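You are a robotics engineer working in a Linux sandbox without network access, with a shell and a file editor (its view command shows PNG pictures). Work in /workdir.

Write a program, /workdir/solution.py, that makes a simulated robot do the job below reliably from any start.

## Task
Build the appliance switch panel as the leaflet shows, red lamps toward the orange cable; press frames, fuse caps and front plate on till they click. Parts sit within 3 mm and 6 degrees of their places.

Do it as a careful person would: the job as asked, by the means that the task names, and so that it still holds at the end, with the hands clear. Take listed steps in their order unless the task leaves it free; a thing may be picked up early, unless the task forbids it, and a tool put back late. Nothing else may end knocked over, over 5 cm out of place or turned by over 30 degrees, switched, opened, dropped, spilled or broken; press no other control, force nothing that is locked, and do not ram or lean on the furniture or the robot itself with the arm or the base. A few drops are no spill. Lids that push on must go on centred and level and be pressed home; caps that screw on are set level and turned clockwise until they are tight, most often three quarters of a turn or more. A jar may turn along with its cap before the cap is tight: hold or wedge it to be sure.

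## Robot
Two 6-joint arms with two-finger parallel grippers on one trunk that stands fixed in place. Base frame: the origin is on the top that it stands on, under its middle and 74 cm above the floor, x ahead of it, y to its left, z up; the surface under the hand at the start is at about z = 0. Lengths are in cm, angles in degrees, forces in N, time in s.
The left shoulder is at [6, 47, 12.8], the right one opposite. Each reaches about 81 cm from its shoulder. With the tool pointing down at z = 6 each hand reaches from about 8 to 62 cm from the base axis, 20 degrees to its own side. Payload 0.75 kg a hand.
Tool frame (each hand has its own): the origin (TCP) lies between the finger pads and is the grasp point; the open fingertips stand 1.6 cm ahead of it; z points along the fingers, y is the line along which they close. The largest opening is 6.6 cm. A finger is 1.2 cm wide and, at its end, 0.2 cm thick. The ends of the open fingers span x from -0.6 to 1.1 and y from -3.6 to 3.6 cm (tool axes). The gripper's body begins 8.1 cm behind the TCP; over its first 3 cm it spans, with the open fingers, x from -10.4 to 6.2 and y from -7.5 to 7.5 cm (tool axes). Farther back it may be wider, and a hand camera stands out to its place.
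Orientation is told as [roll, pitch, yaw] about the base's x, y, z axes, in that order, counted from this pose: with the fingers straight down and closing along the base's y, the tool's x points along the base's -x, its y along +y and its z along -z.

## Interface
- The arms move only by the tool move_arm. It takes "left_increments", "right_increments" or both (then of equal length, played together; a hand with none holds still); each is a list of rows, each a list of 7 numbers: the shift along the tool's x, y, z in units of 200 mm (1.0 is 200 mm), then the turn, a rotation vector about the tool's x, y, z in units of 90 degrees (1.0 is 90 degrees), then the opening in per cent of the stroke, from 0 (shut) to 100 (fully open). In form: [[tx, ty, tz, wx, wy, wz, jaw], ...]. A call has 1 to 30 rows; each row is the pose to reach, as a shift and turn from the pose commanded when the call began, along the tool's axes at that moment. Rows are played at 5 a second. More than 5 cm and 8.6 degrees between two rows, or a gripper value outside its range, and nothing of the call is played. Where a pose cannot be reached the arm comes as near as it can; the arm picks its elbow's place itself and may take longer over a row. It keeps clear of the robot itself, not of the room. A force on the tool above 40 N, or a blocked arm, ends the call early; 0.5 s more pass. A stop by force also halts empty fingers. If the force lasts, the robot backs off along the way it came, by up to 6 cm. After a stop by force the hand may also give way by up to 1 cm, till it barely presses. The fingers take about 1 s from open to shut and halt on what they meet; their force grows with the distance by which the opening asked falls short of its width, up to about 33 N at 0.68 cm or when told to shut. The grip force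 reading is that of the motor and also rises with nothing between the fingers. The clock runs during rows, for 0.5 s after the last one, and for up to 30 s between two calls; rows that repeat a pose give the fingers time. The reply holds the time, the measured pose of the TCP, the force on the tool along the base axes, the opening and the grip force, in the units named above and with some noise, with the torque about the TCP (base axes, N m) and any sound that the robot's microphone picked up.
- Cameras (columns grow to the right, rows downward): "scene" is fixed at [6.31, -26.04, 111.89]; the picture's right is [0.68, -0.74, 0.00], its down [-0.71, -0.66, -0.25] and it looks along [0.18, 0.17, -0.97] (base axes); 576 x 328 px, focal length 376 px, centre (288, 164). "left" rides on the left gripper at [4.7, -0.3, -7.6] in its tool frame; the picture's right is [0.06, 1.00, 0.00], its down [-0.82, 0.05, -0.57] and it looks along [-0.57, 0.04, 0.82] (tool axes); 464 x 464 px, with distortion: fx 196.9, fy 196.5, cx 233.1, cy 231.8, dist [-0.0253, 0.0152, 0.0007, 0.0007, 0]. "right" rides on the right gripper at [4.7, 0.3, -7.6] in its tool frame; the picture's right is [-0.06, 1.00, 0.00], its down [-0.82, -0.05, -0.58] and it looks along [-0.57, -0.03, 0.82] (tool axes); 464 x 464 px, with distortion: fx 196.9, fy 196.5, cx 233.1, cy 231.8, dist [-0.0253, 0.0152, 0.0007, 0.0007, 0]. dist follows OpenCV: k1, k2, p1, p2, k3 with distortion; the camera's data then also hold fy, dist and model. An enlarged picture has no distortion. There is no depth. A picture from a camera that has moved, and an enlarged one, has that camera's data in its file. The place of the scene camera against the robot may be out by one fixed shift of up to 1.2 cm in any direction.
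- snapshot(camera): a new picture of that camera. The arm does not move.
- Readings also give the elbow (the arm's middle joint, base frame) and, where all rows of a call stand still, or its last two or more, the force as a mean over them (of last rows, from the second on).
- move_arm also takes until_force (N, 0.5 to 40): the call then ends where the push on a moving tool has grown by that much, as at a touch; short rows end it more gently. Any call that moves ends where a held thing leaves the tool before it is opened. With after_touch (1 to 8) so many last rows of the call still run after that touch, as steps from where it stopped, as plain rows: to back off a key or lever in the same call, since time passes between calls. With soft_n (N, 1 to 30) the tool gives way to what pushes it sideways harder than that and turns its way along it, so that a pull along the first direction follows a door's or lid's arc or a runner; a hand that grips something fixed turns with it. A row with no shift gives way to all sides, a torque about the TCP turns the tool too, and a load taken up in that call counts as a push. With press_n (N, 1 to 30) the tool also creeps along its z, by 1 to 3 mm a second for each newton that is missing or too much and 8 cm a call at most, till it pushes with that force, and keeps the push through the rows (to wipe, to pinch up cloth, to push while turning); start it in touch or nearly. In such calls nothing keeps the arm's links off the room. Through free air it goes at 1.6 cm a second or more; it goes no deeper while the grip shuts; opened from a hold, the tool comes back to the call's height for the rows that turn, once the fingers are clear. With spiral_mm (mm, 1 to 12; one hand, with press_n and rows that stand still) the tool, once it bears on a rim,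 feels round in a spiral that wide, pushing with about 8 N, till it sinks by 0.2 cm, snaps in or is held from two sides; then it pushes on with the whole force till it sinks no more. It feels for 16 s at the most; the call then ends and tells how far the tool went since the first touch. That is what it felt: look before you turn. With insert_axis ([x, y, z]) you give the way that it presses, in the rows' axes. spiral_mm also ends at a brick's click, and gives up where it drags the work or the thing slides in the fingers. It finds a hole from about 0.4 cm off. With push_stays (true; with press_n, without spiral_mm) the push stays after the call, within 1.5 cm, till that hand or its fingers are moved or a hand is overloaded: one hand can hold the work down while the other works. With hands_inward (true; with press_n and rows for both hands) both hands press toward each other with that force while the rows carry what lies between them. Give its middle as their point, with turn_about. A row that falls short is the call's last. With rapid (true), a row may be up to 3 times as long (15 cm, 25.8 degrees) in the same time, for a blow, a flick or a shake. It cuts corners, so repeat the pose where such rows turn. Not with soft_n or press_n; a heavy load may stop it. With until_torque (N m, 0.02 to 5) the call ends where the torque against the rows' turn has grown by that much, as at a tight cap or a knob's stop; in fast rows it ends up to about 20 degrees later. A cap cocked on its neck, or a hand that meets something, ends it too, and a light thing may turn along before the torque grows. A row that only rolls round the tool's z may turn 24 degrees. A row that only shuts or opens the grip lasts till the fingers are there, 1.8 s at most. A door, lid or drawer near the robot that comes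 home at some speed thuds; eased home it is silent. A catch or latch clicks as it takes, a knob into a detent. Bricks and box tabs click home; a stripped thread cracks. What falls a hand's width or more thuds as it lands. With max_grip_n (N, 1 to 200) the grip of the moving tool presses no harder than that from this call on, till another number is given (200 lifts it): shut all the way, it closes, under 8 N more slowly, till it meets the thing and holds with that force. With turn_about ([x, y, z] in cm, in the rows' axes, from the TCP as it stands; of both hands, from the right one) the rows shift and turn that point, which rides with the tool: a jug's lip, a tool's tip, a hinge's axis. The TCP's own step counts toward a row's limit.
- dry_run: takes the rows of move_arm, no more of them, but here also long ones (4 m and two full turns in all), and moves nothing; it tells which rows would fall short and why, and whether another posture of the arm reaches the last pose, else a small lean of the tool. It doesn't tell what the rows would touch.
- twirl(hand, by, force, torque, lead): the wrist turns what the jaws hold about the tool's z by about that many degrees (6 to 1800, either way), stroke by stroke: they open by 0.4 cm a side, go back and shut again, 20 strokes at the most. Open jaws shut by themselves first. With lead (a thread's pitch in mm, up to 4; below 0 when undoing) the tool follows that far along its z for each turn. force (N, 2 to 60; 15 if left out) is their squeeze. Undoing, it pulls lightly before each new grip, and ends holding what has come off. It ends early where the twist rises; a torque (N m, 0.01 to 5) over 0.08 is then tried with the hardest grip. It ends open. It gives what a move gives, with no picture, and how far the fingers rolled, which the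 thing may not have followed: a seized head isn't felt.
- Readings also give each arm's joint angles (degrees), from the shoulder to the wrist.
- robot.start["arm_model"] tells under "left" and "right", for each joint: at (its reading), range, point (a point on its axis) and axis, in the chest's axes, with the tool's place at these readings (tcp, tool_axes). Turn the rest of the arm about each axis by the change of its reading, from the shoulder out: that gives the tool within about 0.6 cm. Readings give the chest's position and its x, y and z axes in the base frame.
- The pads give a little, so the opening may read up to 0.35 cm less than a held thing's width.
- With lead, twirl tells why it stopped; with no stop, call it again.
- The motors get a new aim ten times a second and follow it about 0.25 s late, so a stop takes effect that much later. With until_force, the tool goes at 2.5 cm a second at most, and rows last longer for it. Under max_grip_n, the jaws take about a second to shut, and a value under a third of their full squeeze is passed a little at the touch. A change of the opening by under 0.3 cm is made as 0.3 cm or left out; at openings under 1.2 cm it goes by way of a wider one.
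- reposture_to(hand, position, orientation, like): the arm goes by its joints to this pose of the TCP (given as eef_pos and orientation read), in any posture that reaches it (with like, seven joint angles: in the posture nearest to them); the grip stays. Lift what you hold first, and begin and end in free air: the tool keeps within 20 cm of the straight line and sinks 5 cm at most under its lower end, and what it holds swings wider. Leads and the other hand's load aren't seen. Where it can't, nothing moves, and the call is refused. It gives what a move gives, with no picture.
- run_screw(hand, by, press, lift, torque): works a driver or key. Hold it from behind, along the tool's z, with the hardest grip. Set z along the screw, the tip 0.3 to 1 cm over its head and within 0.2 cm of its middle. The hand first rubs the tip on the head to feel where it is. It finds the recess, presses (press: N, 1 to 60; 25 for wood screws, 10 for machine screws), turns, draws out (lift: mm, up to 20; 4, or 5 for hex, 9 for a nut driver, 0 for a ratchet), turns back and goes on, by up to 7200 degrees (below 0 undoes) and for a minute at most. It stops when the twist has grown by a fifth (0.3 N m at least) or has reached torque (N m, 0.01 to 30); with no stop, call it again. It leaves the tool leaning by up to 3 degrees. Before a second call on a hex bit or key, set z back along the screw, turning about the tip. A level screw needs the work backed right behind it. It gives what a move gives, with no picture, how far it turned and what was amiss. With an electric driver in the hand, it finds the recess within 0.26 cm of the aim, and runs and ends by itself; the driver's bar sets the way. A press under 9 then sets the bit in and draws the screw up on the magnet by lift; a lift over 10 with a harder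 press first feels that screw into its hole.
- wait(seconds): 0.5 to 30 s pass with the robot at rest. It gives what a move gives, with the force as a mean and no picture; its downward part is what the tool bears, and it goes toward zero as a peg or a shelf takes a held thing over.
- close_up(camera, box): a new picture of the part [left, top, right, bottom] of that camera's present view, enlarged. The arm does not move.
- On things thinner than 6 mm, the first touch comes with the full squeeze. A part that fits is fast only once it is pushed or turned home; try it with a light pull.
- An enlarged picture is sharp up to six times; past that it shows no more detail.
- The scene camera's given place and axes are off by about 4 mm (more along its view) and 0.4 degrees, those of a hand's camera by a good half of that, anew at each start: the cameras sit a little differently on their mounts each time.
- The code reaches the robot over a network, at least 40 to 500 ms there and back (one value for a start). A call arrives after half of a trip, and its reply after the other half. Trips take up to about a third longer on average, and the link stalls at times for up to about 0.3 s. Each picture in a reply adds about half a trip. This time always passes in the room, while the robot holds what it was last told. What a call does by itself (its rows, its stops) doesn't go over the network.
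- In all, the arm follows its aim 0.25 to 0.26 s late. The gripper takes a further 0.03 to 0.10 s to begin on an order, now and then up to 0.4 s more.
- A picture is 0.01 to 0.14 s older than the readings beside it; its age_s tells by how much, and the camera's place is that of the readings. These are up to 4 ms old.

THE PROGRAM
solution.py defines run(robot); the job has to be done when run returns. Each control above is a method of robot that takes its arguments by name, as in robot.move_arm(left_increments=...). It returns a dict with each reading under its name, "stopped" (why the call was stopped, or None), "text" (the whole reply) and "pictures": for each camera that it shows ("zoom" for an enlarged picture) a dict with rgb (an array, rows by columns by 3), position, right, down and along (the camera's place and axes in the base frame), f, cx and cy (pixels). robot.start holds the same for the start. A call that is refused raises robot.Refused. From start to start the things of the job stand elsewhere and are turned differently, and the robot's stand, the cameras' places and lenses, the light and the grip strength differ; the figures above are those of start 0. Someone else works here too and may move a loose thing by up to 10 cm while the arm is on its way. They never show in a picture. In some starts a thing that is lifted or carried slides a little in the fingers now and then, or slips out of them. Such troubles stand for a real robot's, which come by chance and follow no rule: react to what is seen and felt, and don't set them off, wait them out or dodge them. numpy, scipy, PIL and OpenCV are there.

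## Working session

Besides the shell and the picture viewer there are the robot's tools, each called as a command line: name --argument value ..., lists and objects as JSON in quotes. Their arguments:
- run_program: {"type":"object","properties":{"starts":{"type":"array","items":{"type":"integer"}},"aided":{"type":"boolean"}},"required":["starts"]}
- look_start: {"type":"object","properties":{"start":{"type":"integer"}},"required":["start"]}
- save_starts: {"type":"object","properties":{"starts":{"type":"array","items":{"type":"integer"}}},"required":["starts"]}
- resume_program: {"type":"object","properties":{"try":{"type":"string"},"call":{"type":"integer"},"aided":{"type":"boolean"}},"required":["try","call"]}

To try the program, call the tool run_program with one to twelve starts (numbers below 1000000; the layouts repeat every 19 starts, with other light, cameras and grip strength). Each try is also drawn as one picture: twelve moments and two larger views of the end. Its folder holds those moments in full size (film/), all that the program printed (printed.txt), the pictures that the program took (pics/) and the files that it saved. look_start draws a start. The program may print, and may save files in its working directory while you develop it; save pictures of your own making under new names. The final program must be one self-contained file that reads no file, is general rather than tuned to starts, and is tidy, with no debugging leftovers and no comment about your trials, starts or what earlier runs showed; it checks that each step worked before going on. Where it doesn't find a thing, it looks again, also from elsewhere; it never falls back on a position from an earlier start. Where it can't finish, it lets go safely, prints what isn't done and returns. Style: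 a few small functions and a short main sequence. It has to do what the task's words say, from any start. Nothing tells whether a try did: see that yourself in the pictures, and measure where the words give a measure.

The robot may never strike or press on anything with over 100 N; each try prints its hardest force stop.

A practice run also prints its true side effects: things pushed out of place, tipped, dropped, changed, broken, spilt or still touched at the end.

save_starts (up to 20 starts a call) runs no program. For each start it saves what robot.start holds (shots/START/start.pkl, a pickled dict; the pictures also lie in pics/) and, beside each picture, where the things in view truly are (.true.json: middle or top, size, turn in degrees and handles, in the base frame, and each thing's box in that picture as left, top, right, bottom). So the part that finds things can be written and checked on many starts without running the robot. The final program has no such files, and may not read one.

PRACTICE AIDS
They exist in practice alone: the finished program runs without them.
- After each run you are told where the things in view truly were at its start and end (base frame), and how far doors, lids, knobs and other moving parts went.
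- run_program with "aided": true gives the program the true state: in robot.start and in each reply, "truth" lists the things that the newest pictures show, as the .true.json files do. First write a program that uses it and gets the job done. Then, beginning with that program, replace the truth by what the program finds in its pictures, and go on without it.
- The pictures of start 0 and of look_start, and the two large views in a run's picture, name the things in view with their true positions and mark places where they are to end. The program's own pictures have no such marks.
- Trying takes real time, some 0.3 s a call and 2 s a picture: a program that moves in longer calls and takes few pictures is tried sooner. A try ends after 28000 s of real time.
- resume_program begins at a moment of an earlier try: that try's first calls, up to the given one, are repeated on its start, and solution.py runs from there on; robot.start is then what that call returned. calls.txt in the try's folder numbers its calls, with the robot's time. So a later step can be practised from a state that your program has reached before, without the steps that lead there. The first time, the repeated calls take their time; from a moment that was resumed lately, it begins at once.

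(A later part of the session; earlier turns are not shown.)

```bash
cd /workdir; cat src/a_geom.py src/b_models.py src/c_vision.py
```

```text
import re

import cv2
import numpy as np
from scipy.ndimage import distance_transform_edt
from scipy.optimize import least_squares
from scipy.spatial import ConvexHull
from scipy.spatial.transform import Rotation

inv, norm = np.linalg.inv, np.linalg.norm


# ---------------------------------------------------------------- poses (4 x 4, cm and degrees)

def shift(x=0.0, y=0.0, z=0.0):
    pose = np.eye(4)
    pose[:3, 3] = x, y, z
    return pose


def turn(x=0.0, y=0.0, z=0.0):
    """The turn by a rotation vector."""
    pose = np.eye(4)
    pose[:3, :3] = cv2.Rodrigues(np.radians([float(x), float(y), float(z)]))[0]
    return pose


def twist(v):
    """The pose for six numbers: a shift, then a rotation vector."""
    return shift(*v[:3]) @ turn(*v[3:])


def untwist(pose):
    return np.r_[pose[:3, 3], Rotation.from_matrix(pose[:3, :3]).as_rotvec(degrees=True)]


def apply(pose, points):
    return np.asarray(points, float) @ pose[:3, :3].T + pose[:3, 3]


def heading(pose):
    return np.degrees(np.arctan2(pose[1, 0], pose[0, 0]))


def angle(a, b):
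    return np.degrees(np.arccos(np.clip(np.dot(a, b) / norm(a) / norm(b), -1, 1)))


def wrap(degrees, period=360):
    return (degrees + period / 2) % period - period / 2


DOWN = turn(y=180)


class Mishap(Exception):
    """A try went wrong and may be made again."""


class Stuck(Exception):
    """A step cannot be done."""


# ---------------------------------------------------------------- shapes made of convex solids

class Solid:
    """A convex body with its faces, its edges and the brightness that it may show."""

    def __init__(self, points, paint):
        self.points, self.paint = np.array(points, float), paint
        hull = ConvexHull(self.points)
        faces = hull.equations
        self.planes = faces[np.unique(faces.round(4) + 0.0, axis=0, return_index=True)[1]]
        edges = {tuple(sorted(np.delete(corners, k)))
                 for face, corners, around in zip(faces, hull.simplices, hull.neighbors)
                 for k in range(3) if face[:3] @ faces[around[k], :3] < 0.9999}
        self.edges = self.points[np.array(sorted(edges))]


def block(x, y, z, paint):
    """A cuboid; a single number is a width about zero, a pair is a span."""
    spans = [(-s / 2, s / 2) if np.isscalar(s) else s for s in (x, y, z)]
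    return Solid([(a, b, c) for a in spans[0] for b in spans[1] for c in spans[2]], paint)


def rod(profile, paint, x=0.0, y=0.0, sides=20):
    """A round body about the z axis from (radius, height) pairs."""
    around = np.arange(sides) * 2 * np.pi / sides
    return Solid([(x + r * np.cos(a), y + r * np.sin(a), z) for r, z in profile for a in around], paint)


def moved(shape, pose):
    return [Solid(apply(pose, solid.points), solid.paint) for solid in shape]


def grid(length, width, z, xs, ys, paint):
    """A flat sheet with a window at each pair of the spans xs and ys."""
    x_cuts = [-length / 2, *np.ravel(xs), length / 2]
    y_cuts = [-width / 2, *np.ravel(ys), width / 2]
    return ([block(span, width, z, paint) for span in zip(x_cuts[::2], x_cuts[1::2])] +
            [block(row, span, z, paint) for row in xs for span in zip(y_cuts[::2], y_cuts[1::2])])
# ---------------------------------------------------------------- the parts

# darkest and brightest shade, log of red and of blue over green, and how far the hue may stray
PAINTS = dict(any=(.15, .75, 0, 0, 1), white=(.75, .95, 0, 0, .07), black=(.002, .2, .03, 0, .13),
              grey=(.35, .62, -.03, .06, .07), steel=(.25, .8, -.01, .04, .08), brass=(.25, .9, .17, -.5, .1),
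              brown=(.1, .24, .27, -.22, .08), wood=(.3, .7, .15, -.27, .08), yellow=(.35, .8, .18, -1.1, .12),
              red=(.15, .5, 1.5, -.15, .25), green=(.12, .55, -.65, -.48, .12), blue=(.12, .55, -.45, .65, .12),
              orange=(.15, .6, .7, -.7, .15), dark=(.002, .18, 0, 0, 3), finger=(0, .1, 0, 0, .2))
SLOTS = (3.81, 1.27, -1.27, -3.81)


def windows(width):
    return [(y - width / 2, y + width / 2) for y in SLOTS[::-1]]


def module(paint, top):
    return [block(3.95, 2.16, (0, 2.15), "black"), block(5, 2.47, (2.15, 2.42), "white"),
            block(3.17, 2, (2.42, top), paint)]


def switch(paint):
    rocker = [(x, y, z) for y in (-.88, .88) for x, z in ((-1.58, 3.4), (.7, 3.4), (-1.58, 3.48), (.7, 3.63))]
    return module(paint, 3.48) + [block((.87, 1.41), 1.22, (3.48, 3.68), "red"), Solid(rocker, paint)]


BOX = ([block((-9.48, 11.47), 20.96, (-5.45, -3.7), "brown"), block(13.8, 10.8, (-3.7, -3.19), "white")] +
       grid(14.62, 14.61, (-3.7, 0), [(-6.9, 6.9)], [(-5.4, 5.4)], "white") +
       [rod([(.245, 0), (.245, .62), (.12, .92)], "brass", x, y, 12) for x in (-3, 3) for y in (-6.05, 6.05)] +
       [block((9, 10.4), .9, (-3.7, -1.5), "orange")])
CABLE = (9.7, 0, -1.7)
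FRAME = grid(5.7, 11.5, (0, .6), [(-2.06, 2.06)], windows(2.32), "grey") + [
    block(x, sorted((end * y0, end * y1)), (0, .6), "grey") for end in (-1, 1)
    for x, y0, y1 in ((5.7, 6.37, 6.7), ((-2.85, -.31), 5.75, 6.37), ((.31, 2.85), 5.75, 6.37))]
HOLDER = module("white", 3.63) + [rod([(.53, 3.63), (.53, 4.08)], "brass"), rod([(.37, 4), (.37, 4.085)], "black")]
FERRULE = [(.24, 0), (.315, .09), (.315, .49), (.298, .53)]
FUSE = [rod(FERRULE, "steel", sides=16), rod([(.298, .53), (.298, 1.97)], "dark", sides=16),
        rod([(r, 2.5 - z) for r, z in FERRULE], "steel", sides=16)]
RACKED_FUSE = [rod([(.39, 1.19), (.39, 1.2)], "dark"), rod([(.298, 1.2), (.298, 1.97)], "dark"), FUSE[2]]
CAP = [rod([(.815, 0), (.805, 1.6), (.73, 1.7)], "black")]
PLATE = (grid(14.6, 14.6, (1, 1.3), [(-4.7, -1.3), (1.3, 4.7)], windows(2.2), "steel") +
         grid(14.6, 14.6, (0, 1), [(-7.1, 7.1)], [(-7.1, 7.1)], "steel"))


def fingers(opening):
    """The front part of both fingers in the tool's frame."""
    return [Solid([(x, side * (opening / 2 + y), z) for x, y, z in
                   [(x, y, 1.6) for x in (-.256, .819) for y in (0, .02)] +
                   [(x, y, -2.5) for x in (-1.674, 1.62) for y in (.427, 1.871)]], "finger") for side in (-1, 1)]


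def knuckles(opening):
    """What the gripper hides of a hand's picture behind its fingers."""
    return [Solid([(x, side * (opening / 2 + y), z) for low, inner, z in ((-1.67, .43, -2.5), (-2.9, .77, -6))
                   for x in (low, 1.7) for y in (inner, 9)], "finger") for side in (-1, 1)]


TIP = np.array([0.27, 0, 1.6])
# ---------------------------------------------------------------- fitting shapes to pictures

class Picture:
    """An undistorted picture and the pose of its camera."""

    def __init__(self, shot, pose):
        self.rgb = shot["rgb"].astype(np.float32) / 255
        self.f, self.centre, self.pose = shot["f"], np.array([shot["cx"], shot["cy"]]), pose
        self.size = np.array(self.rgb.shape[1::-1])
        self.soft, self.tints, self.maps = {}, None, {}

    def project(self, points):
        seen = apply(inv(self.pose), points)
        return self.f * seen[..., :2] / np.maximum(seen[..., 2:], 0.1) + self.centre

    def rays(self, pixels):
        pixels = np.asarray(pixels, float)
        flat = np.concatenate([(pixels - self.centre) / self.f, np.ones(pixels.shape[:-1] + (1,))], -1)
        return flat @ self.pose[:3, :3].T

    def on_level(self, pixels, z):
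        rays = self.rays(pixels)
        return self.pose[:3, 3] + rays * ((z - self.pose[2, 3]) / rays[..., 2:])

    def holds(self, pixels, margin=0):
        return np.all((pixels >= margin) & (pixels <= self.size - margin), -1)

    def colours(self, pixels, blur=0.8):
        if blur not in self.soft:
            self.soft[blur] = cv2.GaussianBlur(self.rgb, (0, 0), blur)
        at = (np.asarray(pixels) - 0.5).astype(np.float32)
        flat = at.reshape(-1, at.shape[-2] if at.ndim > 2 else 1, 2)
        got = cv2.remap(self.soft[blur], flat[..., 0], flat[..., 1], cv2.INTER_LINEAR, borderMode=cv2.BORDER_REPLICATE)
        return got.reshape(at.shape[:-1] + (3,))

    def paint(self, name):
        """How well each pixel agrees with a paint, from 0 to 1."""
        if self.tints is None:
            red, green, blue = cv2.split(cv2.GaussianBlur(self.rgb, (0, 0), 1) + 0.03)
            self.tints = (red + green + blue) / 3 - 0.03, np.log(red / green), np.log(blue / green)
        if name not in self.maps:
            (shade, a, b), (dark, bright, hue_a, hue_b, stray) = self.tints, PAINTS[name]
            full = np.clip((a * hue_a + b * hue_b) / (hue_a ** 2 + hue_b ** 2 + 1e-6), 0.5, 1.1)
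            self.maps[name] = (np.clip(2 * shade / dark - 1, 0, 1) * np.clip(1 + (bright - shade) / 0.2, 0, 1) *
                               np.exp(-((a - full * hue_a) ** 2 + (b - full * hue_b) ** 2) / (2 * stray ** 2)))
        return self.maps[name]

    def most(self, name, point, radius):
        """The best agreement with a paint within a radius of a point."""
        (x, y), span = self.project(point), radius * self.f / norm(point - self.pose[:3, 3])
        top, bottom, left, right = np.clip([y - span, y + span + 1, x - span, x + span + 1], 0, None).astype(int)
        return float(self.paint(name)[top:bottom, left:right].max(initial=0))


def cast(scene, eye, rays):
    """Follows rays into (solid, pose) pairs: depth, number of the solid (-1: none) and face normal."""
    depth, which, normal = np.full(len(rays), 1e4), np.full(len(rays), -1), np.zeros((len(rays), 3))
    unit = rays / norm(rays, axis=1)[:, None]
    for number, (solid, pose) in enumerate(scene):
        corners = apply(pose, solid.points) - eye
        middle = corners.mean(0)
        near = np.flatnonzero(middle @ middle - (unit @ middle) ** 2 <= ((corners - middle) ** 2).sum(1).max())
        facing = solid.planes[:, :3] @ pose[:3, :3].T
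        slope = rays[near] @ facing.T
        reach = -(facing @ (eye - pose[:3, 3]) + solid.planes[:, 3]) / np.where(slope == 0, 1e-9, slope)
        entry = np.where(slope < 0, reach, -1e9)
        enter, leave = entry.max(1), np.where(slope >= 0, reach, 1e9).min(1)
        hit = (enter < leave) & (enter > 0) & (enter < depth[near])
        depth[near[hit]], which[near[hit]], normal[near[hit]] = enter[hit], number, facing[entry[hit].argmax(1)]
    return depth, which, normal


def placed(shape, pose):
    return [(solid, pose) for solid in shape]


def outline(picture, shape, pose, others=(), step=5.0):
    """Points on the edges of a shape that the picture shows, their tangents, and which side is brighter."""
    edges = np.concatenate([solid.edges for solid in shape])
    ends = picture.project(apply(pose, edges))
    lengths = np.minimum(norm(ends[:, 1] - ends[:, 0], axis=1), 1500)
    marks = np.arange(step / 2, lengths.sum(), step)
    on = np.searchsorted(np.cumsum(lengths), marks)
    share = (np.cumsum(lengths)[on] - marks) / lengths[on]
    tangents = edges[on, 1] - edges[on, 0]
    points = edges[on, 0] + tangents * share[:, None]
    tangents = tangents / norm(tangents, axis=1)[:, None]
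    inside = picture.holds(picture.project(apply(pose, points)), 5)
    points, tangents = points[inside], tangents[inside]
    pixels, across = edge_pixels(picture, pose, points, tangents)
    scene = placed(shape, pose) + list(others)
    offsets = np.array([0, -1.2, 1.2, -5, 5])[:, None, None] * across
    depth, which, normal = (a.reshape(5, len(points), *a.shape[1:]) for a in
                            cast(scene, picture.pose[:3, 3], picture.rays(pixels + offsets).reshape(-1, 3)))
    own = apply(inv(picture.pose) @ pose, points)[:, 2]
    hidden = (depth[0] < own - 0.06) | ((which[3:] >= len(shape)) & (depth[3:] < own - 0.5)).any(0)
    paints = [solid.paint for solid, _ in scene] + ["any"]
    kind = np.array([paints.index(p) for p in paints])[which]
    crease = (normal[1] * normal[2]).sum(1) < 0.85
    border = (kind[1] != kind[2]) | (np.abs(depth[1] - depth[2]) > 0.35)
    mine = ((which[1:3] >= 0) & (which[1:3] < len(shape))).any(0)
    shade = np.array([PAINTS[p][:2] for p in paints])[which]
    shade = shade * np.where((which >= 0) & (normal[..., 2] < 0.6), 0.6, 1)[..., None] ** [1, 0.3]
    side = np.where(shade[2, :, 0] > 0.8 * shade[1, :, 1], 1, np.where(shade[1, :, 0] > 0.8 * shade[2, :, 1], -1, 0))
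    side = np.where(kind[1] == kind[2], 0, side)
    weight = np.where(kind[1] == kind[2], np.where(shade[1, :, 1] < 0.3, 0.0, 0.4), 1.0)
    keep = ~hidden & mine & (crease | border) & (weight > 0)
    return points[keep], tangents[keep], side[keep], weight[keep]


def edge_pixels(picture, pose, points, tangents):
    pixels = picture.project(apply(pose, points))
    along = picture.project(apply(pose, points + 0.01 * tangents)) - pixels
    along /= norm(along, axis=-1)[..., None] + 1e-12
    return pixels, along[..., ::-1] * [1, -1]


def contrast(picture, pixels, across, side, offsets, blur):
    """How much of an edge of the expected kind lies at each offset from each point."""
    along = across[:, None, ::-1] * [1, -1]
    line = pixels[:, None] + offsets[None, :, None] * across[:, None]
    change = sum(picture.colours(line + k * along + blur * across[:, None], blur) -
                 picture.colours(line + k * along - blur * across[:, None], blur) for k in (-1.5, 1.5)) / 2
    light = change.mean(-1)
    tint = norm(change - light[..., None], axis=-1)
    return np.where(side[:, None] * light < -0.005, 0.3 * tint, np.hypot(light, 1.2 * tint))


def slopes_of(picture, pose, points, pixels, across):
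    """How many pixels each edge point moves across its edge for each of the six ways to change a pose."""
    moved = np.array([picture.project(apply(pose @ nudge, points)) for nudge in NUDGES])
    return ((moved - pixels) * across).sum(-1).T / 1e-3


def slide(picture, pose, edges, reach):
    """The pose shifted, by up to a reach along each of its axes, so that the most edges lie on edges."""
    points, tangents, side, weight = (column[::len(edges[0]) // 500 + 1] for column in edges)
    pixels, across = edge_pixels(picture, pose, points, tangents)
    slopes = slopes_of(picture, pose, points, pixels, across)[:, :3] * reach
    _, spans, ways = np.linalg.svd(slopes * np.sqrt(2 / len(points)), full_matrices=False)
    step = max(1.0, spans[0] / 20)
    ticks = [np.arange(-int(span / step), int(span / step) + 1) * step / (span + 1e-6) for span in spans]
    moves = np.stack(np.meshgrid(*ticks), -1).reshape(-1, 3) @ ways
    moves = moves[norm(moves, axis=1) < 1.1]
    seen = contrast(picture, pixels, across, side, np.arange(-50, 51) * step, round(0.8 * step, 1))
    seen = weight[:, None] * seen / (seen + 0.08)
    votes = np.take_along_axis(seen, np.clip(np.rint(slopes @ moves.T / step).astype(int) + 50, 0, 100), 1).sum(0)
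    return pose @ shift(*moves[np.argmax(votes * (1 - 0.05 * (moves ** 2).sum(1)))] * reach)


def matches(picture, pose, edges, window):
    """For each edge point: its pixel, its normal, the offset of the edge that is seen, and a weight."""
    points, tangents, side, weight = edges
    pixels, across = edge_pixels(picture, pose, points, tangents)
    step = max(0.5, window / 10)
    offsets = np.arange(-np.ceil(window / step) - 1, np.ceil(window / step) + 2) * step
    seen = contrast(picture, pixels, across, side, offsets, 0.8 if window < 6 else 1.2)
    before, at, after = seen[:, :-2], seen[:, 1:-1], seen[:, 2:]
    peaks = np.where((at >= before) & (at > after), at * np.exp(-(offsets[1:-1] / window) ** 2), 0)
    best = peaks.argmax(1)[:, None]
    before, at, after, peak = (np.take_along_axis(a, best, 1)[:, 0] for a in (before, at, after, peaks))
    found = offsets[best[:, 0] + 1] + step * 0.5 * (after - before) / np.maximum(2 * at - before - after, 1e-6)
    return pixels, across, found, weight * (peak > 0.008) * at ** 2 / (at ** 2 + 0.04 ** 2)


class Fit:
    """The pose of a shape refined on its edges in some pictures.

    spread is how far the guess may be out along and about the shape's own axes, reach how far to search.
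    The result has the pose, the share of the edges that were seen, and the doubt that is left in each axis."""

    def __init__(self, pictures, shape, guess, others=(), spread=(1, 1, 1, 5, 5, 5), reach=0.0, step=5.0):
        self.pose, self.share, self.count, self.doubt = guess, 0.0, 0, np.array(spread, float)
        prior = np.diag(1 / np.square(self.doubt))
        for rounds, windows in enumerate(((14, 11, 9), (7, 5, 4), (3, 2.5, 2, 2))[0 if reach else 1:]):
            views = [(p, outline(p, shape, self.pose, others, step)) for p in pictures]
            views = [view for view in views if len(view[1][0]) >= 8]
            if not views:
                return
            if reach and not rounds:
                self.pose = slide(views[0][0], self.pose, views[0][1], reach * self.doubt[:3] / self.doubt[:3].max())
                windows = windows * (max(spread[3:]) > 3)
            for window in windows:
                self.improve(views, window, guess, prior)

    def improve(self, views, window, guess, prior):
        slopes, gaps, weights, wanted = [], [], [], 0
        for picture, edges in views:
            pixels, across, found, weight = matches(picture, self.pose, edges, window)
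            slopes.append(slopes_of(picture, self.pose, edges[0], pixels, across))
            gaps.append(found)
            weights.append(weight)
            wanted += edges[3].sum()
        slopes, gaps, weights = np.concatenate(slopes), np.concatenate(gaps), np.concatenate(weights)
        change, off = np.zeros(6), untwist(inv(guess) @ self.pose)
        for scale in (0.8, 0.5, 0.35, 0.35):
            trust = weights / (1 + ((gaps - slopes @ change) / (scale * window)) ** 2) ** 2
            pull = slopes.T * trust / (0.6 * window) ** 2
            change = np.linalg.solve(pull @ slopes + prior, pull @ gaps - prior @ off)
        self.pose = self.pose @ twist(change)
        self.share = weights[np.abs(gaps - slopes @ change) < 1.3].sum() / wanted
        self.count, self.doubt = len(gaps), np.sqrt(np.diag(inv(pull @ slopes + prior)))


NUDGES = [twist(v) for v in np.eye(6) * 1e-3]
```

```bash
cd /workdir; cat src/d_arm.py src/e_spot.py src/f_world.py
```

```text
# ---------------------------------------------------------------- the arms

LINKS = [shift(*link) for link in ((0, 0, 0), (0, 0, 0), (6, 0, 30), (0, 0, 30), (0, 0, 0), (0, 0, 0))]
AXES = np.eye(3)[[2, 1, 1, 2, 1, 2]]
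TOOL = 19.97
RANGES = np.array([(-170, 170), (-100, 67), (36, 172), (-120, 120), (18, 121), (-167, 167)])
FRICTION = np.array([.15, .75, .5, .08, .12, .1])
STIFFNESS = np.array([3.4, 5, 4.5, 1.5, 1.6, .5])
WIGGLE = np.array([0, -.4, 0, 0, 0, 0])
GAIN = 0.6
FINE_JOINTS = [1, 3, 4, 5]
STROKE, FOCAL, CENTRE = 6.6, 197, 232


class Hand:
    """One arm. Its joints are kept as the motors read them; with the offsets they give the true pose."""

    def __init__(self, robot, name):
        self.robot, self.name, self.side = robot, name, 1 if name == "left" else -1
        self.shoulder = np.add(robot.start["chest position"], (6, 47 * self.side, 0))
        self.offsets = np.zeros(6)
        self.mount = self.nominal = turn(z=-3.45 * self.side) @ shift(4.7, 0, -7.6) @ turn(y=-35) @ turn(z=90)
        self.clicked, self.load = False, None
        self.read(robot.start)
        self.aim, self.jaw = self.joints.copy(), self.opening
        self.bias, self.way = np.array([0, 0, -.3, 0, 0, 0]), np.zeros(6)

    def forward(self, joints):
        pose = shift(*self.shoulder)
        for link, axis, degrees in zip(LINKS, AXES, joints):
            pose = pose @ link @ turn(*axis * degrees)
        return pose @ shift(z=TOOL)

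    def inverse(self, pose):
        x, y, z = wrist = pose[:3, 3] - TOOL * pose[:3, 2] - self.shoulder
        upper, fore, reach = np.hypot(6, 30), 30, norm(wrist)
        bend = np.arccos(np.clip((reach ** 2 - upper ** 2 - fore ** 2) / (2 * upper * fore), -1, 1))
        rise = np.arctan2(np.hypot(x, y), z) - np.arctan2(fore * np.sin(bend), upper + fore * np.cos(bend))
        arm = np.degrees([np.arctan2(y, x), rise - np.arctan2(6, 30), bend + np.arctan2(6, 30)])
        rest = (inv(turn(z=arm[0]) @ turn(y=arm[1] + arm[2])) @ pose)[:3, :3]
        return np.r_[arm, np.degrees([np.arctan2(rest[1, 2], rest[0, 2]), np.arccos(min(rest[2, 2], 1)),
                                      np.arctan2(rest[2, 1], -rest[2, 0])])]

    def joints_for(self, pose):
        return self.inverse(pose) - self.offsets

    def room(self, pose):
        """How many degrees the joint nearest to its limit has left at this pose."""
        joints = self.joints_for(pose)
        return min((joints - RANGES[:, 0]).min(), (RANGES[:, 1] - joints).min())

    def pose_at(self, joints):
        return self.forward(joints + self.offsets)

    @property
    def pose(self):
        return self.pose_at(self.joints)

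    def fingers(self):
        return placed(fingers(self.opening - 0.1) + knuckles(self.opening), self.pose)

    def carried(self):
        return placed(self.load.part.kind.shape, self.pose @ self.load.pose) if self.load else []

    def empty(self):
        return not self.load or self.opening < self.load.grip.width - 0.45

    def read(self, reply):
        pose = shift(*reply[self.name + "_eef_pos"])
        pose[:3, :3] = Rotation.from_euler("xyz", reply[self.name + "_orientation"], degrees=True).as_matrix()
        self.joints, self.opening = self.inverse(pose @ DOWN), reply[self.name + "_opening"]
        for sound in re.findall("snap|pop", " ".join(re.findall("heard:.*", reply["text"]))):
            self.clicked = sound == "snap"
        return reply

    def longest_row(self, rows):
        """The longest step between rows of joint angles, as a share of what a row may be."""
        poses = [self.forward(row) for row in rows]
        steps = np.array([untwist(inv(a) @ b) for a, b in zip(poses, poses[1:])])
        return max(norm(steps[:, :3], axis=1).max() / 4.6, norm(steps[:, 3:], axis=1).max() / 8,
                   np.abs(rows[1] - rows[0]).max() / 8)

    def send(self, aims, **options):
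        """Plays a list of aims for the joints, cut into rows and calls of lawful size."""
        rows = [self.aim]
        for aim in aims:
            start, count = rows[-1], 1
            while (excess := self.longest_row(np.linspace(start, aim, count + 1))) > 1:
                count = int(count * excess) + 1
            rows += list(np.linspace(start, aim, count + 1)[1:])
        for first in range(1, len(rows), 22):
            part, back = rows[first:first + 22], inv(self.forward(self.aim))
            steps = [[*untwist(back @ self.forward(q)) / [20, 20, 20, 90, 90, 90], 100 * min(self.jaw / STROKE, 1)]
                     for q in part]
            reply = self.read(self.robot.move_arm(**{self.name + "_increments": np.round(steps, 6).tolist()}, **options))
            self.aim = part[-1]
            if reply["stopped"]:
                self.aim, self.way = self.joints.copy(), np.zeros(6)
                break
        if self.load and self.empty():
            raise Mishap("it slipped out of the fingers")
        return reply

    def follow(self, path, **options):
        """Moves the joints along a path; each aim leads its joint by what friction holds back."""
        last, way, lead, aims, moved = self.joints, self.way, self.aim - self.joints, [], np.zeros(6, bool)
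        for joints in path:
            moves = np.abs(joints - last) > 0.02
            way = np.where(moves, np.sign(joints - last), way)
            lead = np.where(moves, self.bias + FRICTION * way, lead)
            aims.append(joints + lead)
            last, moved = joints, moved | moves
        reply = self.send(aims[:-1] + [aims[-1] + WIGGLE, aims[-1], aims[-1]], **options)
        if not reply["stopped"]:
            self.bias += GAIN * moved * (self.aim - self.joints - self.bias - FRICTION * way)
            self.way = way
        return reply

    def line(self, pose, start=None):
        """Joint angles along the straight way to a pose."""
        start = self.pose if start is None else start
        step = untwist(inv(start) @ pose)
        count = int(max(norm(step[:3]) / 2.5, norm(step[3:]) / 6)) + 1
        return [self.joints_for(start @ twist(step * (k + 1) / count)) for k in range(count)]

    def within_reach(self, pose):
        """Joint angles for a pose, or for one nearer to the middle of the arm's reach."""
        outward = (pose[:3, 3] - TOOL * pose[:3, 2] - self.shoulder) * [1, 1, 0]
        inward = outward * (40 / norm(outward) - 1)
        options = [shift(*inward * share) @ pose for share in np.arange(0, 1.01, 0.05)]
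        best = next((p for p in options if self.room(p) > 0), pose)
        return np.clip(self.joints_for(best), *RANGES.T)

    def travel(self, pose, height=16.0):
        """Goes up, across at no less than a height, and down to a pose."""
        start = self.pose
        ends = [[self.within_reach(shift(z=rise) @ p) for rise in np.linspace(0, max(height - p[2, 3], 0), 4)]
                for p in (start, pose)]
        across = []
        for joints in np.linspace(ends[0][-1], ends[1][-1], 8)[1:-1]:
            there = self.pose_at(joints)
            across.append(self.within_reach(shift(z=max(height - there[2, 3], 0)) @ there))
        path = [self.joints] + ends[0][1:] + across + ends[1][::-1]
        if self.follow([b for a, b in zip(path, path[1:]) if np.abs(b - a).max() > 0.01] or path[-1:])["stopped"]:
            raise Mishap("the arm was stopped on its way")

    def rise(self, height):
        self.follow(self.line(shift(z=height) @ self.pose))

    def trim(self, pose, point, free):
        """The joint angles that bring a point of the tool to where the pose has it, moving only some joints."""
        def miss(joints):
            there = self.pose_at(joints)
            return np.r_[apply(there, point) - apply(pose, point), untwist(there @ inv(pose))[3:] * [.02, .02, .06]]
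        joints = self.joints.copy()
        for _ in range(2):
            slopes = np.array([(miss(joints + 0.01 * np.eye(6)[k]) - miss(joints)) / 0.01 for k in free]).T
            joints[free] -= np.linalg.solve(slopes.T @ slopes + 1e-5 * np.eye(len(free)), slopes.T @ miss(joints))
        return joints

    def miss(self, pose, point=TIP):
        """How far a point of the tool is from where a pose has it."""
        return apply(self.pose, point) - apply(pose, point)

    def settle(self, pose, point=TIP, within=0.1, tries=4):
        """Goes straight to a pose and trims until a point of the tool is there."""
        self.follow(self.line(pose))
        for _ in range(tries):
            miss = self.miss(pose, point)
            if norm(miss[:2]) < within and abs(miss[2]) < within + 0.05:
                break
            self.follow([self.trim(pose, point, FINE_JOINTS if norm(miss) < 0.35 else list(range(6)))])

    def set_jaw(self, opening):
        self.jaw = opening
        self.send([self.aim] * 5)

    def feel_in(self, radius):
        """Feels round for a hole below with a light push, then lets the push off."""
        down = self.forward(self.aim)[:3, :3].T @ [0, 0, -1]
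        self.send([self.aim] * 5, press_n=6, spiral_mm=10 * radius, insert_axis=down.round(4).tolist())
        self.aim = self.joints + self.bias

    def renew_aim(self):
        """Makes the commanded pose known again after a call in which the arm sought its own way."""
        pose = self.forward(self.aim)
        angles = Rotation.from_matrix((pose @ inv(DOWN))[:3, :3]).as_euler("xyz", degrees=True)
        like = self.read(self.robot.wait(seconds=0.5))[self.name + "_joint angles"]
        self.read(self.robot.reposture_to(hand=self.name, position=pose[:3, 3].round(3).tolist(),
                                          orientation=angles.round(3).tolist(), like=like))

    def press(self, point):
        """Pushes straight down with a point of the tool, harder step by step, until something clicks."""
        rest, height = self.joints + self.bias, apply(self.pose, point)[2]
        levers = [height - apply(self.pose_at(self.joints + 0.01 * axis), point)[2] for axis in np.eye(6)]
        for newtons in range(6, 43, 3):
            lead = newtons * np.degrees(levers) / STIFFNESS
            reply = self.send([rest + lead + np.clip(2 * lead, -FRICTION, FRICTION)] * 2)
            note("   press", newtons, apply(self.pose, point), np.array(reply[self.name + "_contact_force"]), "heard" in reply["text"]); raw(self, reply)
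            if self.clicked or reply["stopped"]:
                break
        self.send([rest])

    def viewpoint(self, point, distance, yaw=0.0, lean=0.0):
        """A pose from which the camera has a point clear of the fingers, leaning over as far as the reach needs."""
        x, y, _ = np.subtract(point, self.shoulder)
        for lean in np.arange(lean, 60, 4):
            tool = turn(*np.array([y, -x, 0]) * lean / np.hypot(x, y)) @ turn(z=yaw) @ DOWN @ turn(y=5)
            pose = shift(*point) @ tool @ turn(y=-5) @ shift(z=-distance) @ turn(y=5) @ shift(*-self.mount[:3, 3])
            if self.room(pose) > 0:
                return pose

    def look(self, point, radius):
        """An enlarged picture of what lies within a radius of a point."""
        x, y, z = apply(inv(self.pose @ self.mount), point)
        half = np.clip(FOCAL * radius * norm([x, y, z]) / z ** 2, 39, 230)
        middle = np.clip(CENTRE + FOCAL * np.array([x, y]) / z, half, 464 - half)
        box = np.rint(np.r_[middle - half, middle + half]).astype(int).tolist()
        return Picture(self.robot.close_up(camera=self.name, box=box)["pictures"]["zoom"], self.pose @ self.mount)
# ---------------------------------------------------------------- spotting parts by their paints

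class Kind:
    """A sort of part: its shape, the paint to look for, the ways it can lie and the turns that leave it alike."""

    def __init__(self, name, shape, keys, rests, period=360, stand=0.0, foils=()):
        self.name, self.shape, self.keys, self.period = name, shape, keys, period
        self.family, self.stand = name.replace("racked ", ""), stand
        self.corners = np.concatenate([solid.points for solid in shape])
        self.middle = (self.corners.min(0) + self.corners.max(0)) / 2
        self.radius = norm(self.corners - self.middle, axis=1).max()
        self.rests = [shift(z=stand - apply(rest, self.corners)[:, 2].min()) @ rest for rest in rests]
        self.large = self.radius > 5
        self.paints = sorted(({solid.paint for solid in shape} | set(foils)) - {"brass"})
        self.stencils = {}

    def alike(self, pose, step=None):
        """The poses in which the part looks the same."""
        return [pose @ turn(z=yaw) for yaw in range(0, 360, max(self.period, step or 1))]

    def nearest(self, pose, to):
        """Of the poses that look the same, the one nearest to another."""
        return pose @ turn(z=self.period * round(heading(inv(pose) @ to) / self.period))

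    def stencil(self, pose, eye):
        """Points on and around the part as seen from about there, with a column for each paint."""
        toward = apply(inv(pose), eye) - self.middle
        key = tuple(np.rint(4 * toward / norm(toward)))
        if key not in self.stencils:
            back = np.array(key) / norm(key)
            across = np.linalg.svd([back])[2][1:]
            eye, ticks = self.middle + 10 * self.radius * back, np.linspace(-1.3, 1.3, 35) * self.radius
            rays = self.middle - eye + np.stack(np.meshgrid(ticks, ticks), -1).reshape(-1, 2) @ across
            depth, which, _ = cast(placed(self.shape, np.eye(4)), eye, rays)
            away, nearest = distance_transform_edt(which.reshape(35, 35) < 0, return_indices=True)
            points = eye + rays * depth.reshape(35, 35)[tuple(nearest)].reshape(-1, 1)
            paints = np.array([solid.paint for solid in self.shape] + [""])[which]
            keep = away.ravel() < 3.7
            self.stencils[key] = points[keep], (paints[keep, None] == self.paints).astype(np.float32)
        return self.stencils[key]


class Spotter:
    """Compares stencils of one kind of part with a picture in which such a part is about so far away."""

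    def __init__(self, picture, kind, distance):
        self.picture, self.kind, self.eye = picture, kind, picture.pose[:3, 3]
        self.size = kind.radius * picture.f / distance
        self.zoom = min(1.0, 28 / self.size)
        self.maps = np.dstack([cv2.resize(picture.paint(name), None, fx=self.zoom, fy=self.zoom,
                                          interpolation=cv2.INTER_AREA) for name in kind.paints])
        self.weights = np.array([WEIGHTS.get(name, 1.0) for name in kind.paints], np.float32)

    def agreement(self, pixels, marks):
        """The correlation between a stencil's paints and those seen at each of some sets of pixels."""
        height, width, count = self.maps.shape
        at = (pixels * self.zoom).astype(int)
        seen = self.maps[np.clip(at[..., 1], 0, height - 1), np.clip(at[..., 0], 0, width - 1)] * self.weights
        seen, marks = seen - seen.mean(-2, keepdims=True), (marks - marks.mean(0)) * self.weights
        power = (marks ** 2).sum() + 1e-6
< truncated lines 280-318 >
...ess[0] > 0.3]

    def polish(self, pose):
        """Climbs to the best score nearby; returns it with its pose."""
        ray = apply(pose, self.kind.middle) - self.eye
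        stride, rise = 0.08 * self.kind.radius, 0.7 * self.kind.large
        tilt = 8 if len(self.kind.rests) > 2 else 0
        moves = np.array([(stride, 0, 0, 0, 0, 0), (0, stride, 0, 0, 0, 0), (*ray * rise / ray[2], 0, 0, 0),
                          (0, 0, 0, tilt, 0, 0), (0, 0, 0, 0, tilt, 0), (0, 0, 0, 0, 0, 6)])
        moves = np.r_[np.zeros((1, 6)), moves[moves.any(1)], -moves[moves.any(1)]]
        for scale in (1, 0.5, 0.25):
            points, marks = self.kind.stencil(pose, self.eye)
            nudges = np.array([twist(move * scale) for move in moves])
            for _ in range(6):
                centre = shift(*apply(pose, self.kind.middle))
                poses = centre @ nudges @ inv(centre) @ pose
                pixels = self.picture.project(points @ poses[:, :3, :3].transpose(0, 2, 1) + poses[:, None, :3, 3])
                scores = self.agreement(pixels, marks) - 0.002 * moves.any(1)
                pose = poses[scores.argmax()]
                if scores.argmax() == 0:
                    break
        return scores.max(), pose

    def best(self, level_at, wanted, most):
        """Scores and poses of the likeliest parts, among the pixels that are wanted."""
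        guesses = [guess for key, pixel in self.leads() if wanted(pixel)
                   for guess in self.guesses(key, pixel, level_at(pixel))]
        guesses.sort(key=lambda guess: -guess[0])
        return sorted((self.polish(pose) for _, pose in guesses[:most]), key=lambda guess: -guess[0])


WEIGHTS = dict(red=2.0, orange=1.5, blue=1.4, green=1.4, yellow=1.4, black=0.8)
UPRIGHT = [np.eye(4)]
TUMBLED = UPRIGHT + [turn(x=86), turn(x=-86), turn(y=76), turn(y=-76)]
KINDS = {kind.name: kind for kind in (
    Kind("box", BOX, ["white"], UPRIGHT),
    Kind("plate", PLATE, ["steel"], UPRIGHT, 180, 2),
    Kind("frame", FRAME, ["grey"], UPRIGHT, 180, 0.8),
    *(Kind(paint + " switch", switch(paint), [paint], TUMBLED) for paint in ("blue", "green", "yellow")),
    Kind("black switch", switch("black"), ["black", "red"], TUMBLED, foils=("blue", "green", "yellow")),
    Kind("fuse module", HOLDER, ["white"], TUMBLED, 180),
    Kind("cap", CAP, ["black"], UPRIGHT, 1),
    Kind("racked fuse", RACKED_FUSE, ["steel"], UPRIGHT, 1, 1.2),
    Kind("fuse", FUSE, ["steel"], [turn(x=90)], 1))}
# ---------------------------------------------------------------- what lies where

BOX_HEIGHT = 6.65
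BENCH = [block((-60, 60), 160, (-9, -6.65), "any"), block((-14, 18), 88, (-6.65, -5.45), "wood"),
         Solid([(18.6 + x + 0.79 * z, y, z - 6.65) for x in (-1.2, 9) for y in (-22, 22) for z in (0, 28)], "any")]
ON_BASE = [rod([(radius, 0), (radius, height)], "finger", x, y) for x, y, radius, height in
           ((0, 0, 6, 3), (0, 0, 3, 110), (6, 47, 11.3, 3), (6, 47, 8, 18), (6, -47, 11.3, 3), (6, -47, 8, 18))]
TILES = [(x, y * side) for side in (1, -1) for x, y in ((39, 39), (19, 39), (19, 13), (39, 13))]
FRINGE = [(x, y * side) for side in (1, -1) for x, y in ((29, 26), (10, 24), (30, 58), (47, 26), (26, 2))]
BOX_VIEWS = ((0, 0, 25), (-90, 20, 25), (0, 30, 25), (90, 10, 25), (0, 0, 16))
DOUBTS = np.r_[5, 5, .2, 10, np.tile([2, .7, .7, 3, 1.5, 4, .2, .2, .2, .25, .25, .25], 2)]


def levelled(pose):
    return shift(*pose[:2, 3], BOX_HEIGHT) @ turn(z=heading(pose))


class Part:
    def __init__(self, kind, pose):
        self.kind, self.pose, self.seated, self.colour = kind, pose, False, None

    @property
    def middle(self):
        return apply(self.pose, self.kind.middle)


class World:
    """The two hands, the box and the parts that have been found."""

    def __init__(self, robot):
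        self.hands = [Hand(robot, "left"), Hand(robot, "right")]
        self.box, self.parts, self.stands = Part(KINDS["box"], shift(33, 0, BOX_HEIGHT)), [], []
        self.bench, self.box_seen = self.box.pose, False
        self.busy, self.failures, self.hint = self.hands[0], [], None

    def panel(self):
        """The box and the parts that sit in it, as one shape."""
        return BOX + [solid for part in self.parts if part.seated
                      for solid in moved(part.kind.shape, inv(self.box.pose) @ part.pose)]

    def scene(self, but=()):
        return (placed(BENCH, self.bench) + placed(BOX, self.box.pose) + placed(ON_BASE, np.eye(4)) +
                [item for part in self.parts if part not in but for item in placed(part.kind.shape, part.pose)])

    def levels(self, picture):
        """A function that tells how high the bench or the panel is where a pixel shows it."""
        eye, scene = picture.pose[:3, 3], self.scene([part for part in self.parts if not part.seated])
        def level(pixel):
            ray = picture.rays([pixel])
            return eye[2] + ray[0, 2] * min(cast(scene, eye, ray)[0][0], 200)
        return level

    def failed_at(self, kind, point):
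        """The hands and grips with which a part at about this point could not be taken."""
        return [(hand, grip) for other, at, hand, grip in self.failures if other is kind and norm(at - point) < 1]

    def use(self, hand):
        """Parks the other hand, out of this one's way."""
        for other in self.hands:
            park = shift(28, 42 * other.side, 25) @ DOWN
            if other is not hand and norm(other.pose[:3, 3] - park[:3, 3]) > 4:
                self.busy = other
                other.travel(park, 22)
        self.busy = hand or self.busy
        return hand

    def nearest_hand(self, point):
        return min(self.hands, key=lambda hand: norm(hand.shoulder - point))

    def find_box(self):
        kind = self.box.kind
        for x, y in [(33, 0)] + TILES:
            hand = self.use(self.nearest_hand((x, y, 0)))
            hand.travel(hand.viewpoint((x, y, 5), 38), 22)
            picture = hand.look((x, y, 5), 22)
            spotter = Spotter(picture, kind, norm(picture.pose[:3, 3] - (x, y, 5)))
            for _, pose in spotter.best(lambda pixel: BOX_HEIGHT - 5.45, lambda pixel: True, 4)[:1]:
                fits = [Fit([picture], self.panel(), pose @ turn(z=yaw), hand.fingers() + hand.carried(),
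                            (2, 2, 2, 5, 5, 5), 1.5) for yaw in (0, 90, 180, 270)]
                fit = max(fits, key=lambda fit: fit.share + picture.most("orange", apply(fit.pose, CABLE), 0.6))
                note("box", [round(f.share, 2) for f in fits], [picture.most("orange", apply(f.pose, CABLE), 0.6) for f in fits])
                if fit.share > 0.45:
                    return self.move_box(levelled(fit.pose))
        raise Stuck("the switch box was not found")

    def calibrate(self):
        """Learns each arm's joint offsets and camera mount from several views of the box and of the fingers."""
        start, sights = self.box.pose, []
        for hand in self.hands:
            self.use(hand)
            seen = 0
            for yaw, lean, distance in BOX_VIEWS + BOX_VIEWS:
                hand.jaw = STROKE if distance > 20 else 4
                hand.travel(hand.viewpoint(self.box.pose[:3, 3], distance, yaw, lean), 18 if seen > 2 else 22)
                picture = hand.look(self.box.pose[:3, 3], 11 if seen else 14)
                guess = Spotter(picture, self.box.kind, distance).polish(self.box.pose)[1] if not seen else self.box.pose
                for reach in (3, 0.6):
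                    fit = Fit([picture], BOX, guess, hand.fingers(), (3, 3, 2, 5, 5, 5), reach)
                    guess = fit.pose
                note("calibrate", hand.name, yaw, lean, distance, round(fit.share, 2))
                if fit.share > 0.6:
                    sights.append((hand, hand.joints, inv(picture.pose) @ fit.pose))
                    seen += 1
                if distance < 20:
                    picture = hand.look(hand.pose[:3, 3], 4)
                    fit = Fit([picture], fingers(hand.opening), hand.pose, (), (.3,) * 6, 0.5)
                    note("fingers", round(fit.share, 2), untwist(inv(hand.pose) @ fit.pose))
                    sights += [(hand, None, inv(picture.pose) @ fit.pose @ shift(x=.06))] * int(fit.share > 0.65)
                self.adjust(start, sights)
                if seen >= len(BOX_VIEWS):
                    break
            if seen < 3:
                raise Stuck("the box could not be measured")

    def adjust(self, start, sights):
        def misses(values):
            self.box.pose = self.bench = start @ shift(*values[:3]) @ turn(z=values[3])
            for hand, own in zip(self.hands, values[4:].reshape(2, 12)):
                hand.offsets, hand.mount = own[:6], hand.nominal @ twist(own[6:])
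            return np.concatenate([values / DOUBTS] + [
                untwist(hand.mount @ seen) / (.04, .04, .05, .5, .5, .5) if joints is None else
                untwist(inv(self.box.pose) @ hand.pose_at(joints) @ hand.mount @ seen) / (.03, .03, .04, .12, .12, .08)
                for hand, joints, seen in sights])
        misses(least_squares(misses, np.zeros(28), loss="soft_l1", f_scale=2, x_scale=DOUBTS, xtol=1e-4).x)

    def track_box(self, hand, loose=()):
        """Measures the box with the parts in it anew: it stands loose, and the arm's errors change with its posture."""
        seated = [part for part in self.parts if part.seated]
        shape = self.panel()
        others = hand.fingers() + hand.carried() + [item for part in loose for item in placed(part.kind.shape, part.pose)]
        pictures, guess = [], levelled(self.box.pose)
        for radius, reach in ((8, 0.6), (16, 1.5)):
            pictures.insert(0, hand.look(apply(hand.pose, (0, 0, 4)), radius))
            near, far = (Fit(pictures, shape, guess, others, (.5, .5, .15, .15, .15, 1.5), r) for r in (0, reach))
            fit = far if far.share > near.share + 0.02 else near
            if fit.share > 0.45 and fit.count > 600:
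                break
        note("panel", [round(f.share, 2) for f in (near, far)], fit.count, untwist(inv(self.box.pose) @ fit.pose), picture=pictures[0], items=[("box", fit.pose)] + [(p.kind.name, fit.pose @ inv(self.box.pose) @ p.pose) for p in seated], fingers=(hand.opening, hand.pose))
        self.box_seen = False
        if fit.share > 0.35:
            self.move_box(fit.pose)

    def move_box(self, pose):
        change, self.box_seen = pose @ inv(self.box.pose), True
        for part in [part for part in self.parts if part.seated] + [self.box]:
            part.pose = change @ part.pose

    def recognise(self, hand, kind, guess, but=(), margin=1.0):
        """Looks closely for a part near a guess; returns its pose and how well it agrees with the picture."""
        middle = apply(guess, kind.middle)
        picture = hand.look(middle, 1.3 * kind.radius + margin)
        spotter = Spotter(picture, kind, norm(middle - picture.pose[:3, 3]))
        near = picture.project(middle), spotter.size * (0.6 + margin / kind.radius)
        options = [(0, guess), spotter.polish(guess)] + spotter.best(
            self.levels(picture), lambda pixel: norm(pixel - near[0]) < near[1], 4)[:2]
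        others, results = self.scene(but) + hand.fingers(), []
        for _, pose in options:
            upright = kind.period == 1 and pose[2, 2] > 0.9
            spread = (.6, .6, .15, 1, 1, .1) if upright else (.6, .6, .6, 6, 6, 6)
            fit = Fit([picture], kind.shape, pose, others, spread, 0.15 * kind.radius)
            paints = max(spotter.score(fit.pose), (fit.share - 0.1) * kind.large)
            results.append(((paints + fit.share) / 2 - max(0.45 - fit.share, 0), fit.pose, paints, fit.share))
        quality, pose, score, share = max(results, key=lambda result: result[0])
        note("recognise", kind.name, apply(pose, kind.middle), round(angle(pose[:3, 2], (0, 0, 1))), round(heading(pose)), f"{score:.2f} {share:.2f}", picture=picture, guess=guess, found=pose, kind=kind.name, fingers=(hand.opening, hand.pose))
        return kind.nearest(pose, guess), quality, picture

    def taken(self, kind, point):
        """Whether a known part is at a point, so that no part of this kind can be."""
        def inside(part):
            low, high = part.kind.corners.min(0) - (0.3, 0.3, 3), part.kind.corners.max(0) + 0.3
            local = apply(inv(part.pose), point)
            return np.all((local > low) & (local < high)) or (part.kind is kind and norm(point - part.middle) < 0.7 * kind.radius)
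        return any(inside(part) for part in self.parts)

    def missing(self):
        families = [part.kind.family for part in self.parts]
        return [kind for kind in KINDS.values() if families.count(kind.family) < KIT.get(kind.family, 0)]

    def scan(self, hand, point, radius):
        """Adds the missing parts that the hand sees within a radius of a point."""
        picture = hand.look(point, radius)
        eye = picture.pose[:3, 3]
        note("scan", point, picture=picture, fingers=(hand.opening, hand.pose))
        for kind in self.missing():
            scene = self.scene() + hand.fingers()
            def free(pixel):
                return cast(scene, eye, picture.rays([pixel]))[1][0] in (0, 1, 3)
            spotter = Spotter(picture, kind, norm(eye - point))
            tried = []
            for score, guess in spotter.best(self.levels(picture), free, 10):
                middle = apply(guess, kind.middle)
                if (score < 0.52 or not (0 < middle[0] < 58 and abs(middle[1]) < 68) or kind not in self.missing() or self.taken(kind, middle) or
                        any(norm(middle - other) < 0.7 * kind.radius for other in tried) or len(self.failed_at(kind, middle)) > 2):
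                    continue
                tried.append(middle)
                pose, quality, _ = self.recognise(hand, kind, guess)
                if quality > 0.6 and not self.taken(kind, apply(pose, kind.middle)):
                    self.parts.append(Part(kind, pose))
                    self.stands += [(pose[:2, 3], kind.radius + 1)] * (kind.stand > 0)

    def survey(self):
        """Looks at one place after another until no part is missing."""
        places = TILES + FRINGE
        if self.hint is not None:
            places = [self.hint] + sorted(places, key=lambda place: norm(place - self.hint))
        for x, y in places:
            if not self.missing():
                break
            hand = self.use(self.nearest_hand((x, y, 0)))
            hand.jaw = STROKE
            hand.travel(hand.viewpoint((x, y, 2), 38), 22)
            self.scan(hand, np.array((x, y, 2)), 16.5)

    def lose(self, part, near):
        """Gives up the place of a part; it will be looked for near a point first."""
        self.parts.remove(part)
        self.hint = near[:2]


KIT = {"plate": 1, "frame": 2, "blue switch": 1, "green switch": 1, "yellow switch": 1, "fuse module": 4,
       "black switch": 1, "cap": 4, "fuse": 4}
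```

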